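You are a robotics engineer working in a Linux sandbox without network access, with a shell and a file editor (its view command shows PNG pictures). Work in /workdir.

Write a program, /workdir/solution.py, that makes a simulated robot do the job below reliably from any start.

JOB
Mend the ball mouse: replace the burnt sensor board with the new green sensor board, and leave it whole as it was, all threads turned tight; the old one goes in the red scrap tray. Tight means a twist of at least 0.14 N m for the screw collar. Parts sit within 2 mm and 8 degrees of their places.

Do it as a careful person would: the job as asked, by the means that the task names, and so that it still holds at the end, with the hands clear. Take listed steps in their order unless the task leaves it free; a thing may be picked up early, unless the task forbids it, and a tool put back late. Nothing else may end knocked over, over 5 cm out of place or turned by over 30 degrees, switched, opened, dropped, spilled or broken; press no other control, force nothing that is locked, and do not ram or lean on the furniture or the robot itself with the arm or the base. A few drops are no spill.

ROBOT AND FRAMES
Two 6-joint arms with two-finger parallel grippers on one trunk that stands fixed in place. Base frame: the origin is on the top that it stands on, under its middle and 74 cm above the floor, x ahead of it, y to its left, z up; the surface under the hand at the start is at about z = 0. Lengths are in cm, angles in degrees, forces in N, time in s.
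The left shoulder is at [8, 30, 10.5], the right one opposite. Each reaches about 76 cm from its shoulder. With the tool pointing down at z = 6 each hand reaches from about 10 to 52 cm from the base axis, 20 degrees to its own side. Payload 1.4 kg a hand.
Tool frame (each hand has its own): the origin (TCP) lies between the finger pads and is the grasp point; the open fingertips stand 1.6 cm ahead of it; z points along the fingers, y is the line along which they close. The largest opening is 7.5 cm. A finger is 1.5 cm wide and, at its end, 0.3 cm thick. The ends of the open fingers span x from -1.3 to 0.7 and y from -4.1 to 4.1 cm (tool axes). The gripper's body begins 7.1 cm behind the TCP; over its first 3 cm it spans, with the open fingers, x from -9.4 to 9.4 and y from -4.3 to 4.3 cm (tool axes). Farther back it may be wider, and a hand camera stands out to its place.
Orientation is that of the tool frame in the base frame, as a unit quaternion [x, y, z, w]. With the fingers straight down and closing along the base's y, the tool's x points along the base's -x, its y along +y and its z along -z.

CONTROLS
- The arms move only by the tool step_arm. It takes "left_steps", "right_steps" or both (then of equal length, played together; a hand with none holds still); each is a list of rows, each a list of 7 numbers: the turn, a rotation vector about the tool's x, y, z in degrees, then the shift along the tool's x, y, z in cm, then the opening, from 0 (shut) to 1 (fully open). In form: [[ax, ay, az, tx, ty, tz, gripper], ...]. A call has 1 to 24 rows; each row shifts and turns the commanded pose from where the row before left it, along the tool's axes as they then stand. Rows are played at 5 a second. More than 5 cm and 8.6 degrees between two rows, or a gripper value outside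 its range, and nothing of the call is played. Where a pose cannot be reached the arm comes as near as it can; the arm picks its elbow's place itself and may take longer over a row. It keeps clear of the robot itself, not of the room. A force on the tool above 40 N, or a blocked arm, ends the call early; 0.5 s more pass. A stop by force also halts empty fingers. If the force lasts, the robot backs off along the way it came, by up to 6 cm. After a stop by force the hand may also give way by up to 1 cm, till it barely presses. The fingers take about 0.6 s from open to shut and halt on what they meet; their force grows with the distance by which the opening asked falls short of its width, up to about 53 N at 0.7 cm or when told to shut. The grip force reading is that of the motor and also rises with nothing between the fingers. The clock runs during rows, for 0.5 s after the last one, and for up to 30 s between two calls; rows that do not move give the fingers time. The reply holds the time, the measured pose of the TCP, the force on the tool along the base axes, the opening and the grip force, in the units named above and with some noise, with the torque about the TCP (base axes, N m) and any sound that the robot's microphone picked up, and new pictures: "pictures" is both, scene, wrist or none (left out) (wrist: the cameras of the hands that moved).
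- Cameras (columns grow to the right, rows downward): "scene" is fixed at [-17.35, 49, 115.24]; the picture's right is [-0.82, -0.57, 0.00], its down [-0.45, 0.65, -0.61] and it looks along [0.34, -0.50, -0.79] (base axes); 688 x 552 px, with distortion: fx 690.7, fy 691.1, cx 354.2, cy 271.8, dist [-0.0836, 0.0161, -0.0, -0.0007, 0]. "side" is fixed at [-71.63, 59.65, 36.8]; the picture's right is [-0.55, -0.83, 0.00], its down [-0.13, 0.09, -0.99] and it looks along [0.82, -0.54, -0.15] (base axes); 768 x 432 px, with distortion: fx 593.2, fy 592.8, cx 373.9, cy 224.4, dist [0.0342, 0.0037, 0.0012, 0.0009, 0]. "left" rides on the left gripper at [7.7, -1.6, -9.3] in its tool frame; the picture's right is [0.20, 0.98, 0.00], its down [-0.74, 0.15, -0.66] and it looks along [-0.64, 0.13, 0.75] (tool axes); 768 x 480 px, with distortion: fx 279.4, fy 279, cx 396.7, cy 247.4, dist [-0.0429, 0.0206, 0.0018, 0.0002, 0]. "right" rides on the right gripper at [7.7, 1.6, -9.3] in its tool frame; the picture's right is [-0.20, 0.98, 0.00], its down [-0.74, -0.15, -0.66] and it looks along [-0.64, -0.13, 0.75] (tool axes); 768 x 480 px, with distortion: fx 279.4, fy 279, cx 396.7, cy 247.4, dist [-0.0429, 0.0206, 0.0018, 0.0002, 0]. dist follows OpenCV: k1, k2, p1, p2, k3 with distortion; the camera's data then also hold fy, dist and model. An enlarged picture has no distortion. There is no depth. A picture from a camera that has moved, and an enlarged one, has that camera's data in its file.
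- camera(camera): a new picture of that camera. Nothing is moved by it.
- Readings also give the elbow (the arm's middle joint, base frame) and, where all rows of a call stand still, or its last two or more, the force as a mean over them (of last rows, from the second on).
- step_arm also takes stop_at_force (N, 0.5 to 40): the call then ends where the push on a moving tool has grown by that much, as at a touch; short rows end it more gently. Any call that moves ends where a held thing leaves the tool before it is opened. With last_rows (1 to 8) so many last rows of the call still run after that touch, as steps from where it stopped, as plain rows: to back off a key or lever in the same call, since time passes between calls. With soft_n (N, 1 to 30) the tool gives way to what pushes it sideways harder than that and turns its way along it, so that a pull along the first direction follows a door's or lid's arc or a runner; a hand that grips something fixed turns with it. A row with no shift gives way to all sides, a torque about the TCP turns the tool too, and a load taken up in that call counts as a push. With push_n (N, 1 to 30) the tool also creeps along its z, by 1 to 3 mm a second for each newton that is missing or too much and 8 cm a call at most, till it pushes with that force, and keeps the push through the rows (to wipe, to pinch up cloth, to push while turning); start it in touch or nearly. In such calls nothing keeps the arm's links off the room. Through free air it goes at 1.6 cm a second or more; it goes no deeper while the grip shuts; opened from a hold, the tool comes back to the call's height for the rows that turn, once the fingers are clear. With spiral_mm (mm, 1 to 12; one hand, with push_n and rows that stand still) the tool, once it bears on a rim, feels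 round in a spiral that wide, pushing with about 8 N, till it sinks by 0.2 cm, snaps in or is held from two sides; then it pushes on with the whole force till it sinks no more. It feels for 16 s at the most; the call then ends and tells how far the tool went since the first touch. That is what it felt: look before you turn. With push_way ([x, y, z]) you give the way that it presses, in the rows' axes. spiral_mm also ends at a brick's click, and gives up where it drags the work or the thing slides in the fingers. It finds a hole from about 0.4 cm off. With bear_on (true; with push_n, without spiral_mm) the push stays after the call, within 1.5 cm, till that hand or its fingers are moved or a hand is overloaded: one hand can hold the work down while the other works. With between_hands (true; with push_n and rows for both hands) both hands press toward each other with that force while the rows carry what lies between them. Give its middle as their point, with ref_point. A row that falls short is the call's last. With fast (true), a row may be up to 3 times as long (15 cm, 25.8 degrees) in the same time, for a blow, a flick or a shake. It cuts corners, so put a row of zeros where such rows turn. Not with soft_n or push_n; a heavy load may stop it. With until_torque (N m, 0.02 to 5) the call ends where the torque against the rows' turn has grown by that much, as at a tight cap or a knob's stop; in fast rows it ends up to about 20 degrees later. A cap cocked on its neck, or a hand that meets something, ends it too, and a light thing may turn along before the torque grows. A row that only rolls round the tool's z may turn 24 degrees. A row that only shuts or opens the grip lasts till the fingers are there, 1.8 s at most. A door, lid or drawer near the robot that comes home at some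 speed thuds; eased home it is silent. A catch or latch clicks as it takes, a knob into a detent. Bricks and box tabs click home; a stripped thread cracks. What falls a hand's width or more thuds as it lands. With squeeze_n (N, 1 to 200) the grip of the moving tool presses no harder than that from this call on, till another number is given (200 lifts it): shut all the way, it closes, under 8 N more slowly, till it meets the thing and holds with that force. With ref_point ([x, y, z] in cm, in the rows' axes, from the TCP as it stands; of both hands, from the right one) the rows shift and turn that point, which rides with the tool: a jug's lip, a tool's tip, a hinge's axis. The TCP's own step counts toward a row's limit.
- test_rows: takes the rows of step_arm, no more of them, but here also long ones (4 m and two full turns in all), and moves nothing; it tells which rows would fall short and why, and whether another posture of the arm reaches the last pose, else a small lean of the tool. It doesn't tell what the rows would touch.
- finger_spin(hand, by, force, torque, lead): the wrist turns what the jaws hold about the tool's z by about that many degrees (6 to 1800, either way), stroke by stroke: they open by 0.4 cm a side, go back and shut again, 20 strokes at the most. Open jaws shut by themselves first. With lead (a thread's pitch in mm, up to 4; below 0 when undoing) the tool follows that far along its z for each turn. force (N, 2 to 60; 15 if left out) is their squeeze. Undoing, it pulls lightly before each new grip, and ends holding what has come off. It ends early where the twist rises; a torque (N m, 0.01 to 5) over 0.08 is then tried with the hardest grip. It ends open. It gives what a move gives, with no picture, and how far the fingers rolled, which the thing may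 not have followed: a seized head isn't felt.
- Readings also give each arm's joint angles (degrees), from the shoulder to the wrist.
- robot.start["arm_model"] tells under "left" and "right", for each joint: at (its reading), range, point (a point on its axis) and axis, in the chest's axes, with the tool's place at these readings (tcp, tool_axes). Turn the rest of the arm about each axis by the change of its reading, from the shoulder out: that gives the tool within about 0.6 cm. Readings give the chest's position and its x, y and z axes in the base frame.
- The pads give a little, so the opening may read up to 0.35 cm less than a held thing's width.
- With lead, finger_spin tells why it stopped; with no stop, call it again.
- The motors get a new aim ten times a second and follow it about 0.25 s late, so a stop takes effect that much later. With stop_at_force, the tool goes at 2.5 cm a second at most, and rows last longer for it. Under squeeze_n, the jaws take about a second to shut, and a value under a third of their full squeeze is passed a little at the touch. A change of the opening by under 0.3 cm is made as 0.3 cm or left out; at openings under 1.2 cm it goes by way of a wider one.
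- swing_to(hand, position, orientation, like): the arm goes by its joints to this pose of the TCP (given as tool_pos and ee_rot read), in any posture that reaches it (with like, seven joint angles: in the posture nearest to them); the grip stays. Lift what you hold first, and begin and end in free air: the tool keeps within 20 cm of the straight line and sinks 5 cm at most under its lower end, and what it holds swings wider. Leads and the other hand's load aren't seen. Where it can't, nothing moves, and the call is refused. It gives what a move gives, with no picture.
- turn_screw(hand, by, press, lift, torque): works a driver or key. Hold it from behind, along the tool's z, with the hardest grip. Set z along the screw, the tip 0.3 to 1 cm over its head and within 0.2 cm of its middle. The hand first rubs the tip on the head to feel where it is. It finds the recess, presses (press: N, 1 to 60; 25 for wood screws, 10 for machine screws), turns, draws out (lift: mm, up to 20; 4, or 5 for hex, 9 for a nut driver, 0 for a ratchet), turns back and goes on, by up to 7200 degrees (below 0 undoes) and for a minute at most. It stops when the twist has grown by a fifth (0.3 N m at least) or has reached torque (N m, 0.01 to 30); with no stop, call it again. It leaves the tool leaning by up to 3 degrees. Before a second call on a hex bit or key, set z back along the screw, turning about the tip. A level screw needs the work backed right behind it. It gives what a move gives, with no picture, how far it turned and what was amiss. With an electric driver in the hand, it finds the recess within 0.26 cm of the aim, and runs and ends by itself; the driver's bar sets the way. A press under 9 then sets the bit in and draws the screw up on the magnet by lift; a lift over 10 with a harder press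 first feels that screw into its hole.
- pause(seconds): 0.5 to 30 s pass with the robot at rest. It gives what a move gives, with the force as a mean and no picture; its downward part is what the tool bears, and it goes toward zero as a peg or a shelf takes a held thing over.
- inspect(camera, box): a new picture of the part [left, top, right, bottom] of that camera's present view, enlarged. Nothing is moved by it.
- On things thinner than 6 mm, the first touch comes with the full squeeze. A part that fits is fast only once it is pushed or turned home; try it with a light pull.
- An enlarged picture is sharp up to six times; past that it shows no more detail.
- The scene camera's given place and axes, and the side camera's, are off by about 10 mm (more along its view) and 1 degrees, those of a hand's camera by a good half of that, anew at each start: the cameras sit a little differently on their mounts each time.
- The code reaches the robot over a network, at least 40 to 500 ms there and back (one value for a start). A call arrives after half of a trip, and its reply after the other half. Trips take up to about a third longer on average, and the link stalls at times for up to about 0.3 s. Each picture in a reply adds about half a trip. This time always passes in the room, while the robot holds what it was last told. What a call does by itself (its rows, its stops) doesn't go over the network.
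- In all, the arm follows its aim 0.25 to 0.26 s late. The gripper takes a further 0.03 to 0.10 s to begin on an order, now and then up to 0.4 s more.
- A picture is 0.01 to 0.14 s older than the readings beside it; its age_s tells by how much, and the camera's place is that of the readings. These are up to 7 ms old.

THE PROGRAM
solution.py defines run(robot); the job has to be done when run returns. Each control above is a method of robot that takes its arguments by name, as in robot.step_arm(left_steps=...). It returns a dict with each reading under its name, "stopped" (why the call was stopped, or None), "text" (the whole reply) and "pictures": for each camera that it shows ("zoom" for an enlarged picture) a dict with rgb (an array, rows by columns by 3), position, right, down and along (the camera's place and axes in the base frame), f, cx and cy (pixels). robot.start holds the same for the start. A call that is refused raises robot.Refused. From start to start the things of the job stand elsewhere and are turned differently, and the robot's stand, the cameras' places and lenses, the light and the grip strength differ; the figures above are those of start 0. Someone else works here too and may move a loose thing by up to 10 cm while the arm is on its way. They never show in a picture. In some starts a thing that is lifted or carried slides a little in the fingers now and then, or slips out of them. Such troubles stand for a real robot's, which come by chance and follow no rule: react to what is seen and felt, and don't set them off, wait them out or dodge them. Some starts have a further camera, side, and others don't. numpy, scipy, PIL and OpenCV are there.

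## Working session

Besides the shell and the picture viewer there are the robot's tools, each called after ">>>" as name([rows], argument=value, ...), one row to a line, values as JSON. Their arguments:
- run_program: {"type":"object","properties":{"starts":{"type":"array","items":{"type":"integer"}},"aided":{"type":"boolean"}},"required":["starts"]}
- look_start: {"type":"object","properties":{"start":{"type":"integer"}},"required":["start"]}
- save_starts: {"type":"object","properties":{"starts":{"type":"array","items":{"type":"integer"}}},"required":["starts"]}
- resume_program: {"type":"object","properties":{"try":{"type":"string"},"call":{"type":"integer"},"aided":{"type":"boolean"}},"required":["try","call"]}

Start 0 reads:
time: 0.0
left_tool_pos: [39.81, 29.67, 10.85]
left_ee_rot: [0.0, 1.0, -0.002, -0.011]
left_force: [-0.1, 0.2, -0.6]
left_ft_torque: [-0.01, -0.02, -0.03]
left_finger_gap: 7.49
left_gripper_force: 0.0
left_joint angles: [0.4, 25.8, 0.0, 76.8, 78.5, 89.8, 0.4]
left_elbow: [19.49, 29.9, 34.3]
right_tool_pos: [39.91, -29.76, 12.76]
right_ee_rot: [0.005, 1.0, -0.001, -0.008]
right_force: [1.0, -0.3, 0.5]
right_ft_torque: [-0.01, 0.03, -0.05]
right_finger_gap: 7.49
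right_gripper_force: 0.0
right_joint angles: [0.3, 26.1, 0.0, 72.0, 82.8, 90.1, 0.9]
right_elbow: [19.6, -29.91, 34.22]
chest position: [-0.01, -0.0, 10.5]
chest axes: [[1.0, 0.0, 0.0], [0.0, 1.0, 0.0], [0.0, 0.0, 1.0]]
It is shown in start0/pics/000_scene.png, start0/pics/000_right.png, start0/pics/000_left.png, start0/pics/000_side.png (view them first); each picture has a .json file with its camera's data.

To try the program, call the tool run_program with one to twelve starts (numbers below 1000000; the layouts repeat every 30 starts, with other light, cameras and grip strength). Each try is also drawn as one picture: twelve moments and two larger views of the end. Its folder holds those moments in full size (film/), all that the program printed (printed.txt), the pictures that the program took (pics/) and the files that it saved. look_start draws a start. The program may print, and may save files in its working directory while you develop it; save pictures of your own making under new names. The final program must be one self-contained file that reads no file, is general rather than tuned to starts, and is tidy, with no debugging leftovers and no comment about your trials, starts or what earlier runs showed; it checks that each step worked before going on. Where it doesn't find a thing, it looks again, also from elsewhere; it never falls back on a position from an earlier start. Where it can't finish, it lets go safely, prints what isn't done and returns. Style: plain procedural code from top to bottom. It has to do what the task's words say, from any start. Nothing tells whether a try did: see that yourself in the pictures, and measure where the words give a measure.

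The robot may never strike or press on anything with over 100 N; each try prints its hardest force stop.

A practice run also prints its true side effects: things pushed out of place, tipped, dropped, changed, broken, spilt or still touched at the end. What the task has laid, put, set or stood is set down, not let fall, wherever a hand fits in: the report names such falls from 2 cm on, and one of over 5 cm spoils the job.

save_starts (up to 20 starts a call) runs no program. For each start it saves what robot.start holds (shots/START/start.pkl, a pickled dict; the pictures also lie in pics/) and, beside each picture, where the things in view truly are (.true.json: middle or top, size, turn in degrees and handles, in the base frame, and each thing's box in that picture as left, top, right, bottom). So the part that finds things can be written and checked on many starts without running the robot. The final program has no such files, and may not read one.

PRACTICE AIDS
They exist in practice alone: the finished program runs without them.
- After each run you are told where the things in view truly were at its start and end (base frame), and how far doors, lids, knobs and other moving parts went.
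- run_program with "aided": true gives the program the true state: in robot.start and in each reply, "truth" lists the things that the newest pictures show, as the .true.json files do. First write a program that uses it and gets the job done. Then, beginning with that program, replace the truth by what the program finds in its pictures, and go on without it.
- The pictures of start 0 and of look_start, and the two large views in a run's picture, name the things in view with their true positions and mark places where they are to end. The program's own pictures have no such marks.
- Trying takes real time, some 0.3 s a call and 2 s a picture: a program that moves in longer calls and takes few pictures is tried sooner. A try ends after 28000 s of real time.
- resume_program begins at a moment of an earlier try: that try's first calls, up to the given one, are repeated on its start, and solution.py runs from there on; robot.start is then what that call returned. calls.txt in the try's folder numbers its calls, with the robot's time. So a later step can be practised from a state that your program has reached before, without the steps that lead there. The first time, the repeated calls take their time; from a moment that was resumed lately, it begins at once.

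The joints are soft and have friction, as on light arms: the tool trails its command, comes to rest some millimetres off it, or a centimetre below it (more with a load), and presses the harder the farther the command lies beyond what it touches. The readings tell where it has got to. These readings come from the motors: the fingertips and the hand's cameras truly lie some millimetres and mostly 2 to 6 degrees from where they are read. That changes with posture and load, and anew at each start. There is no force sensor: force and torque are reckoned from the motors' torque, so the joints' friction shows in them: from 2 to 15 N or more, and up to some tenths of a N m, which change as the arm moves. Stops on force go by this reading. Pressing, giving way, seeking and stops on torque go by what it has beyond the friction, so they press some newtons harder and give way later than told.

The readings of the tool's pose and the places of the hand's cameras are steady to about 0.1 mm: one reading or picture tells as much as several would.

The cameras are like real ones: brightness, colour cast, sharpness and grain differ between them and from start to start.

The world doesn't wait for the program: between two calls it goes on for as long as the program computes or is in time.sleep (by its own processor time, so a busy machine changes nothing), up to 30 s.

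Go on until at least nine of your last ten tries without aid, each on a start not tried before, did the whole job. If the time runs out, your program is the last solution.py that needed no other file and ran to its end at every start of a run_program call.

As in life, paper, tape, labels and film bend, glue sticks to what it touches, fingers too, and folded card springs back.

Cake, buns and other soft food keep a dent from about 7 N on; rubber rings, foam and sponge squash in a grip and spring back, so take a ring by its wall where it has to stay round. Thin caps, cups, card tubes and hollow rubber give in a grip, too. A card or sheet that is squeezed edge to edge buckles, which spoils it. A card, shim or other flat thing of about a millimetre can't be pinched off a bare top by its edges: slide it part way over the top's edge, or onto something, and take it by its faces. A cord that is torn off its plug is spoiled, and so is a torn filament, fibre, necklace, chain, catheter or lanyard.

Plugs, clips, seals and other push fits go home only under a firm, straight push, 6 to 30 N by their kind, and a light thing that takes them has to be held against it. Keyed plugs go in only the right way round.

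```bash
cd /workdir; ls -laR . | head -50; cat start0/pics/*.json; nproc; free -g; python3 -c "import cv2, scipy, numpy; print(cv2.__version__, scipy.__version__, numpy.__version__)"; python3 --version
```

```text
.:
total 16
drwxr-xr-x  4 agent agent 4096 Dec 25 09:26 .
drwxr-xr-x 22 root  root  4096 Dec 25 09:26 ..
drwxr-xr-x  2 agent agent 4096 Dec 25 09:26 pics
drwxr-xr-x  3 agent agent 4096 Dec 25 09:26 start0

./pics:
total 8
drwxr-xr-x 2 agent agent 4096 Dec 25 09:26 .
drwxr-xr-x 4 agent agent 4096 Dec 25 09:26 ..

./start0:
total 12
drwxr-xr-x 3 agent agent 4096 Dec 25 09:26 .
drwxr-xr-x 4 agent agent 4096 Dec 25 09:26 ..
drwxr-xr-x 2 agent agent 4096 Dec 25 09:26 pics

./start0/pics:
total 1884
drwxr-xr-x 2 agent agent   4096 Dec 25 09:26 .
drwxr-xr-x 3 agent agent   4096 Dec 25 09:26 ..
-rw-r--r-- 1 agent agent    273 Jan  1  1970 000_left.json
-rw-r--r-- 1 agent agent 398522 Jan  1  1970 000_left.png
-rw-r--r-- 1 agent agent    275 Jan  1  1970 000_right.json
-rw-r--r-- 1 agent agent 449826 Jan  1  1970 000_right.png
-rw-r--r-- 1 agent agent    272 Jan  1  1970 000_scene.json
-rw-r--r-- 1 agent agent 538694 Jan  1  1970 000_scene.png
-rw-r--r-- 1 agent agent    272 Jan  1  1970 000_side.json
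-rw-r--r-- 1 agent agent 511630 Jan  1  1970 000_side.png
{"position": [32.37, 28.07, 20.35], "right": [-0.2014, 0.9796, -0.0013], "down": [0.7521, 0.1555, 0.6404], "along": [0.6275, 0.128, -0.7681], "f": 279.4, "cx": 396.7, "cy": 247.4, "fy": 279.0, "dist": [-0.0429, 0.0206, 0.0018, 0.0002, 0], "model": "radial", "age_s": 0.109}{"position": [32.36, -28.1, 22.34], "right": [0.2139, 0.9769, -0.0055], "down": [0.7469, -0.1599, 0.6455], "along": [0.6297, -0.1422, -0.7638], "f": 279.4, "cx": 396.7, "cy": 247.4, "fy": 279.0, "dist": [-0.0429, 0.0206, 0.0018, 0.0002, 0], "model": "radial", "age_s": 0.105}{"position": [-17.35, 49.0, 115.24], "right": [-0.8233, -0.5676, 0.0], "down": [-0.4507, 0.6537, -0.6079], "along": [0.345, -0.5005, -0.794], "f": 690.7, "cx": 354.2, "cy": 271.8, "fy": 691.1, "dist": [-0.0836, 0.0161, -0.0, -0.0007, 0], "model": "radial", "age_s": 0.085}{"position": [-71.63, 59.65, 36.8], "right": [-0.5514, -0.8342, 0.0], "down": [-0.1291, 0.0853, -0.988], "along": [0.8242, -0.5448, -0.1547], "f": 593.2, "cx": 373.9, "cy": 224.4, "fy": 592.8, "dist": [0.0342, 0.0037, 0.0012, 0.0009, 0], "model": "radial", "age_s": 0.074}2
               total        used        free      shared  buff/cache   available
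Mem:               3           0           3           0           0           3
Swap:              0           0           0
4.12.0 1.16.1 2.3.5
Python 3.13.15
```

View /workdir/start0/pics/000_scene.png

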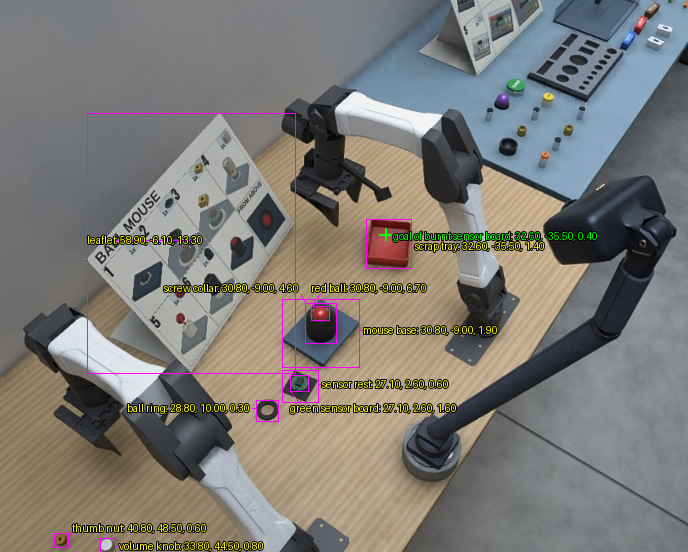

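View /workdir/start0/pics/000_right.png

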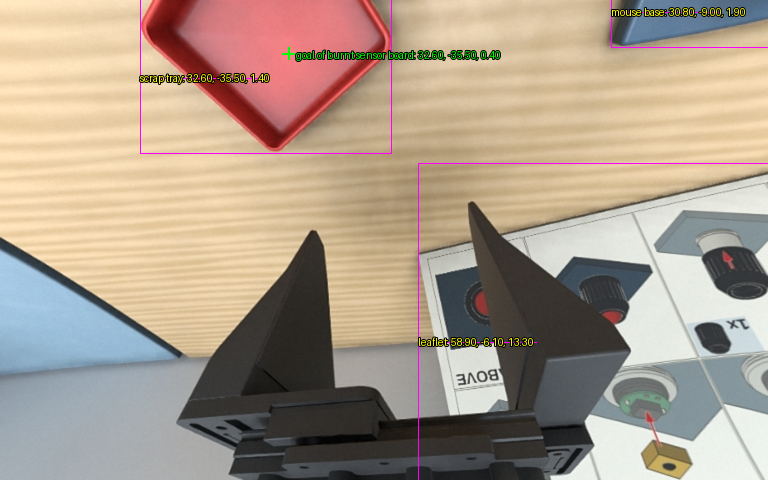

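View /workdir/start0/pics/000_left.png

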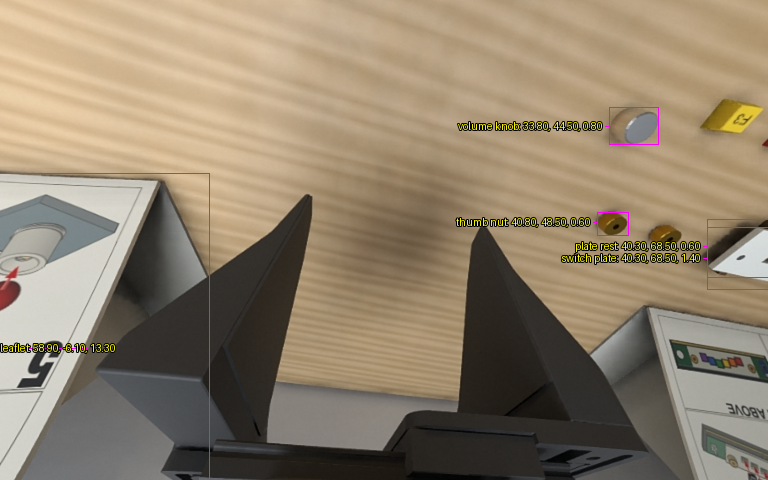

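View /workdir/start0/pics/000_side.png

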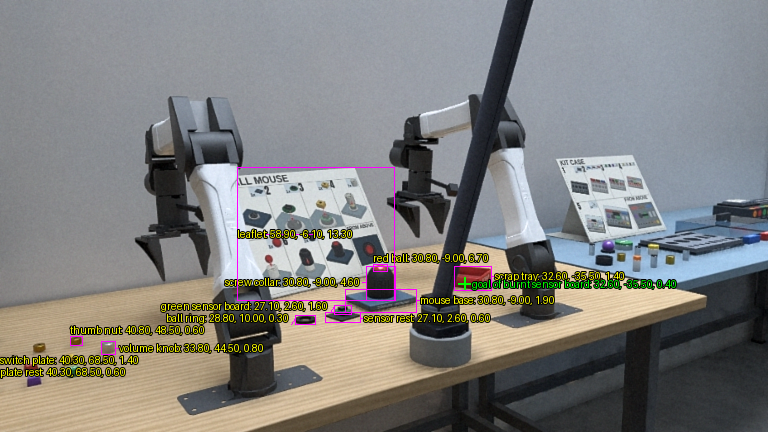

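>>> save_starts(starts=[0,1,2,3,4,5,6,7,8,9,10,11,12,13,14,15,16,17,18,19])

```text
shots/0: start.pkl, pics/000_scene.true.json, pics/000_right.true.json, pics/000_left.true.json, pics/000_side.true.json
shots/1: start.pkl, pics/000_scene.true.json, pics/000_right.true.json, pics/000_left.true.json, pics/000_side.true.json
shots/2: start.pkl, pics/000_scene.true.json, pics/000_right.true.json, pics/000_left.true.json, pics/000_side.true.json
shots/3: start.pkl, pics/000_scene.true.json, pics/000_right.true.json, pics/000_left.true.json, pics/000_side.true.json
shots/4: start.pkl, pics/000_scene.true.json, pics/000_right.true.json, pics/000_left.true.json, pics/000_side.true.json
shots/5: start.pkl, pics/000_scene.true.json, pics/000_right.true.json, pics/000_left.true.json, pics/000_side.true.json
shots/6: start.pkl, pics/000_scene.true.json, pics/000_right.true.json, pics/000_left.true.json, pics/000_side.true.json
shots/7: start.pkl, pics/000_scene.true.json, pics/000_right.true.json, pics/000_left.true.json, pics/000_side.true.json
shots/8: start.pkl, pics/000_scene.true.json, pics/000_right.true.json, pics/000_left.true.json, pics/000_side.true.json
shots/9: start.pkl, pics/000_scene.true.json, pics/000_right.true.json, pics/000_left.true.json, pics/000_side.true.json
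shots/10: start.pkl, pics/000_scene.true.json, pics/000_right.true.json, pics/000_left.true.json, pics/000_side.true.json
shots/11: start.pkl, pics/000_scene.true.json, pics/000_right.true.json, pics/000_left.true.json, pics/000_side.true.json
shots/12: start.pkl, pics/000_scene.true.json, pics/000_right.true.json, pics/000_left.true.json, pics/000_side.true.json
shots/13: start.pkl, pics/000_scene.true.json, pics/000_right.true.json, pics/000_left.true.json, pics/000_side.true.json
shots/14: start.pkl, pics/000_scene.true.json, pics/000_right.true.json, pics/000_left.true.json, pics/000_side.true.json
shots/15: start.pkl, pics/000_scene.true.json, pics/000_right.true.json, pics/000_left.true.json, pics/000_side.true.json
shots/16: start.pkl, pics/000_scene.true.json, pics/000_right.true.json, pics/000_left.true.json, pics/000_side.true.json
shots/17: start.pkl, pics/000_scene.true.json, pics/000_right.true.json, pics/000_left.true.json, pics/000_side.true.json
shots/18: start.pkl, pics/000_scene.true.json, pics/000_right.true.json, pics/000_left.true.json, pics/000_side.true.json
shots/19: start.pkl, pics/000_scene.true.json, pics/000_right.true.json, pics/000_left.true.json, pics/000_side.true.json
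```

>>> save_starts(starts=[20,21,22,23,24,25,26,27,28,29])

```text
shots/20: start.pkl, pics/000_scene.true.json, pics/000_right.true.json, pics/000_left.true.json, pics/000_side.true.json
shots/21: start.pkl, pics/000_scene.true.json, pics/000_right.true.json, pics/000_left.true.json, pics/000_side.true.json
shots/22: start.pkl, pics/000_scene.true.json, pics/000_right.true.json, pics/000_left.true.json, pics/000_side.true.json
shots/23: start.pkl, pics/000_scene.true.json, pics/000_right.true.json, pics/000_left.true.json, pics/000_side.true.json
shots/24: start.pkl, pics/000_scene.true.json, pics/000_right.true.json, pics/000_left.true.json, pics/000_side.true.json
shots/25: start.pkl, pics/000_scene.true.json, pics/000_right.true.json, pics/000_left.true.json, pics/000_side.true.json
shots/26: start.pkl, pics/000_scene.true.json, pics/000_right.true.json, pics/000_left.true.json, pics/000_side.true.json
shots/27: start.pkl, pics/000_scene.true.json, pics/000_right.true.json, pics/000_left.true.json, pics/000_side.true.json
shots/28: start.pkl, pics/000_scene.true.json, pics/000_right.true.json, pics/000_left.true.json, pics/000_side.true.json
shots/29: start.pkl, pics/000_scene.true.json, pics/000_right.true.json, pics/000_left.true.json, pics/000_side.true.json
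```

```bash
cd /workdir; ls -la shots/0 shots/0/pics; cat shots/0/pics/000_scene.true.json; echo; python3 -c "
import pickle
s=pickle.load(open('shots/0/start.pkl','rb'))
for k,v in s.items():
    if k=='pictures':
        for c,p in v.items(): print(c,{a:(b.shape if a=='rgb' else b) for a,b in p.items()})
    else: print(k,repr(v))
"
```

```text
shots/0:
total 4264
drwxr-xr-x  3 agent agent    4096 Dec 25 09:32 .
drwxr-xr-x 32 agent agent    4096 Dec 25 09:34 ..
drwxr-xr-x  2 agent agent    4096 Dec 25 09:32 pics
-rw-r--r--  1 agent agent 4351959 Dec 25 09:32 start.pkl

shots/0/pics:
total 1940
drwxr-xr-x 2 agent agent   4096 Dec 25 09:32 .
drwxr-xr-x 3 agent agent   4096 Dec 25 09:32 ..
-rw-r--r-- 1 agent agent    273 Jan  1  1970 000_left.json
-rw-r--r-- 1 agent agent 414740 Jan  1  1970 000_left.png
-rw-r--r-- 1 agent agent   1826 Jan  1  1970 000_left.true.json
-rw-r--r-- 1 agent agent    275 Jan  1  1970 000_right.json
-rw-r--r-- 1 agent agent 464743 Jan  1  1970 000_right.png
-rw-r--r-- 1 agent agent   1766 Jan  1  1970 000_right.true.json
-rw-r--r-- 1 agent agent    272 Jan  1  1970 000_scene.json
-rw-r--r-- 1 agent agent 537181 Jan  1  1970 000_scene.png
-rw-r--r-- 1 agent agent   1968 Jan  1  1970 000_scene.true.json
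-rw-r--r-- 1 agent agent    272 Jan  1  1970 000_side.json
-rw-r--r-- 1 agent agent 517252 Jan  1  1970 000_side.png
-rw-r--r-- 1 agent agent   2026 Jan  1  1970 000_side.true.json
{"time_s": 0.0, "things": [{"name": "green sensor board", "centre": [27.1, 2.6, 1.6], "size": [3.3, 3.3, 0.9], "yaw": -79.0, "tilt": 0, "foot_top_z": [1.2, 2.1], "box": [290, 375, 308, 391]}, {"name": "red ball", "centre": [30.8, -9.0, 6.7], "size": [3.4, 3.4, 3.4], "yaw": -90.0, "tilt": 0, "foot_top_z": [5.0, 8.4], "box": [311, 306, 329, 320]}, {"name": "screw collar", "centre": [30.8, -9.0, 4.6], "size": [5.9, 5.9, 5.9], "yaw": -90.0, "tilt": 0, "foot_top_z": [1.6, 7.5], "box": [305, 303, 336, 343]}, {"name": "red scrap tray", "top": [32.6, -35.5, 0.4], "size": [10.4, 8.4], "yaw": -61.0}, {"name": "scrap tray", "centre": [32.6, -35.5, 1.4], "size": [11.0, 9.0, 2.8], "yaw": -61.0, "tilt": 0, "foot_top_z": [0.0, 2.8], "box": [366, 219, 411, 268]}, {"name": "volume knob", "centre": [33.8, 44.5, 0.8], "size": [2.0, 2.0, 1.6], "yaw": -90.0, "tilt": 0, "foot_top_z": [0.0, 1.6], "box": [100, 538, 115, 554]}, {"name": "thumb nut", "centre": [40.8, 48.5, 0.6], "size": [1.8, 1.8, 1.2], "yaw": -90.0, "tilt": 0, "foot_top_z": [0.0, 1.2], "box": [54, 533, 68, 547]}, {"name": "ball ring", "centre": [28.8, 10.0, 0.3], "size": [4.0, 4.0, 0.6], "yaw": -90.0, "tilt": 0, "foot_top_z": [0.0, 0.6], "box": [256, 400, 278, 421]}, {"name": "mouse base", "centre": [30.8, -9.0, 1.9], "size": [12.0, 10.0, 3.8], "yaw": -90.0, "tilt": 0, "foot_top_z": [0.0, 3.8], "box": [282, 299, 359, 367]}, {"name": "leaflet", "centre": [58.9, -6.1, 13.3], "size": [42.0, 19.3, 26.5], "yaw": -79.0, "tilt": 0, "foot_top_z": [0.0, 26.5], "box": [87, 113, 295, 373]}, {"name": "sensor rest", "centre": [27.1, 2.6, 0.6], "size": [5.0, 5.0, 1.2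], "yaw": -79.0, "tilt": 0, "foot_top_z": [0.0, 1.2], "box": [282, 370, 318, 402]}, {"name": "switch plate", "centre": [40.3, 68.5, 1.4], "size": [17.4, 4.4, 0.5], "yaw": -90.0, "tilt": 0, "foot_top_z": [1.2, 1.7]}, {"name": "plate rest", "centre": [40.3, 68.5, 0.6], "size": [13.6, 5.6, 1.2], "yaw": -90.0, "tilt": 0, "foot_top_z": [0.0, 1.2]}]}
stopped None
text 'time: 0.0\nleft_tool_pos: [39.81, 29.67, 10.85]\nleft_ee_rot: [0.0, 1.0, -0.002, -0.011]\nleft_force: [-0.1, 0.2, -0.6]\nleft_ft_torque: [-0.01, -0.02, -0.03]\nleft_finger_gap: 7.49\nleft_gripper_force: 0.0\nleft_joint angles: [0.4, 25.8, 0.0, 76.8, 78.5, 89.8, 0.4]\nleft_elbow: [19.49, 29.9, 34.3]\nright_tool_pos: [39.91, -29.76, 12.76]\nright_ee_rot: [0.005, 1.0, -0.001, -0.008]\nright_force: [1.0, -0.3, 0.5]\nright_ft_torque: [-0.01, 0.03, -0.05]\nright_finger_gap: 7.49\nright_gripper_force: 0.0\nright_joint angles: [0.3, 26.1, 0.0, 72.0, 82.8, 90.1, 0.9]\nright_elbow: [19.6, -29.91, 34.22]\nchest position: [-0.01, -0.0, 10.5]\nchest axes: [[1.0, 0.0, 0.0], [0.0, 1.0, 0.0], [0.0, 0.0, 1.0]]'
time 0.0
left_tool_pos [39.81, 29.67, 10.85]
left_ee_rot [0.0, 1.0, -0.002, -0.011]
left_force [-0.1, 0.2, -0.6]
left_ft_torque [-0.01, -0.02, -0.03]
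left_finger_gap 7.49
left_gripper_force 0.0
left_joint angles [0.4, 25.8, 0.0, 76.8, 78.5, 89.8, 0.4]
left_elbow [19.49, 29.9, 34.3]
right_tool_pos [39.91, -29.76, 12.76]
right_ee_rot [0.005, 1.0, -0.001, -0.008]
right_force [1.0, -0.3, 0.5]
right_ft_torque [-0.01, 0.03, -0.05]
right_finger_gap 7.49
right_gripper_force 0.0
right_joint angles [0.3, 26.1, 0.0, 72.0, 82.8, 90.1, 0.9]
right_elbow [19.6, -29.91, 34.22]
chest position [-0.01, -0.0, 10.5]
chest axes [[1.0, 0.0, 0.0], [0.0, 1.0, 0.0], [0.0, 0.0, 1.0]]
scene {'position': array([-17.35,  49.  , 115.24]), 'right': array([-0.8233, -0.5676,  0.    ]), 'down': array([-0.4507,  0.6537, -0.6079]), 'along': array([ 0.345 , -0.5005, -0.794 ]), 'f': 690.7, 'cx': 354.2, 'cy': 271.8, 'fy': 691.1, 'dist': array([-0.0836,  0.0161, -0.    , -0.0007,  0.    ]), 'model': 'radial', 'age_s': 0.085, 'rgb': (552, 688, 3)}
right {'position': array([ 32.36, -28.1 ,  22.34]), 'right': array([ 0.2139,  0.9769, -0.0055]), 'down': array([ 0.7469, -0.1599,  0.6455]), 'along': array([ 0.6297, -0.1422, -0.7638]), 'f': 279.4, 'cx': 396.7, 'cy': 247.4, 'fy': 279.0, 'dist': array([-0.0429,  0.0206,  0.0018,  0.0002,  0.    ]), 'model': 'radial', 'age_s': 0.105, 'rgb': (480, 768, 3)}
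left {'position': array([32.37, 28.07, 20.35]), 'right': array([-0.2014,  0.9796, -0.0013]), 'down': array([0.7521, 0.1555, 0.6404]), 'along': array([ 0.6275,  0.128 , -0.7681]), 'f': 279.4, 'cx': 396.7, 'cy': 247.4, 'fy': 279.0, 'dist': array([-0.0429,  0.0206,  0.0018,  0.0002,  0.    ]), 'model': 'radial', 'age_s': 0.109, 'rgb': (480, 768, 3)}
side {'position': array([-71.63,  59.65,  36.8 ]), 'right': array([-0.5514, -0.8342,  0.    ]), 'down': array([-0.1291,  0.0853, -0.988 ]), 'along': array([ 0.8242, -0.5448, -0.1547]), 'f': 593.2, 'cx': 373.9, 'cy': 224.4, 'fy': 592.8, 'dist': array([0.0342, 0.0037, 0.0012, 0.0009, 0.    ]), 'model': 'radial', 'age_s': 0.074, 'rgb': (432, 768, 3)}
arm_model {'left': {'at': [0.41, 25.77, 0.0, 76.85, 78.53, 89.75, 0.38], 'range': [[-148.0, 173.0], [-88.0, 118.0], [0.0, 0.0], [2.0, 175.0], [-88.0, 88.0], [2.0, 178.0], [-118.0, 118.0]], 'point': [[6.0, 30.0, -4.09], [8.0, 29.98, 0.0], [8.0, 29.98, 0.0], [19.48, 29.9, 23.78], [44.7, 29.72, 24.28], [48.5, 29.7, 16.8], [44.48, 29.71, 13.35]], 'axis': [[0.0, 0.0, -1.0], [0.0071, 1.0, 0.0], [0.0, 0.0, 0.0], [0.0071, 1.0, 0.0], [0.0071, 1.0, 0.0], [0.9998, -0.0071, -0.0201], [0.0201, 0.0042, 0.9998]], 'slides': [False, False, False, False, False, False, False], 'tcp': [39.81, 29.66, 0.34], 'tool_axes': [[-0.9998, 0.0004, 0.0201], [0.0003, 1.0, -0.0042], [-0.0201, -0.0042, -0.9998]]}, 'right': {'at': [0.3, 26.05, 0.0, 72.01, 82.82, 90.06, 0.85], 'range': [[-148.0, 173.0], [-88.0, 118.0], [0.0, 0.0], [2.0, 175.0], [-88.0, 88.0], [2.0, 178.0], [-118.0, 118.0]], 'point': [[6.0, -30.0, -4.09], [8.0, -29.99, 0.0], [8.0, -29.99, 0.0], [19.59, -29.93, 23.72], [44.69, -29.79, 26.23], [48.53, -29.78, 18.77], [44.52, -29.8, 15.3]], 'axis': [[0.0, 0.0, 1.0], [-0.0053, 1.0, 0.0], [0.0, 0.0, 0.0], [-0.0053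, 1.0, 0.0], [-0.0053, 1.0, 0.0], [-0.9999, -0.0053, 0.0154], [-0.0154, -0.0012, -0.9999]], 'slides': [False, False, False, False, False, False, False], 'tcp': [39.92, -29.77, 2.27], 'tool_axes': [[-0.9998, 0.0096, 0.0154], [0.0096, 1.0, -0.0013], [-0.0154, -0.0012, -0.9999]]}}
```

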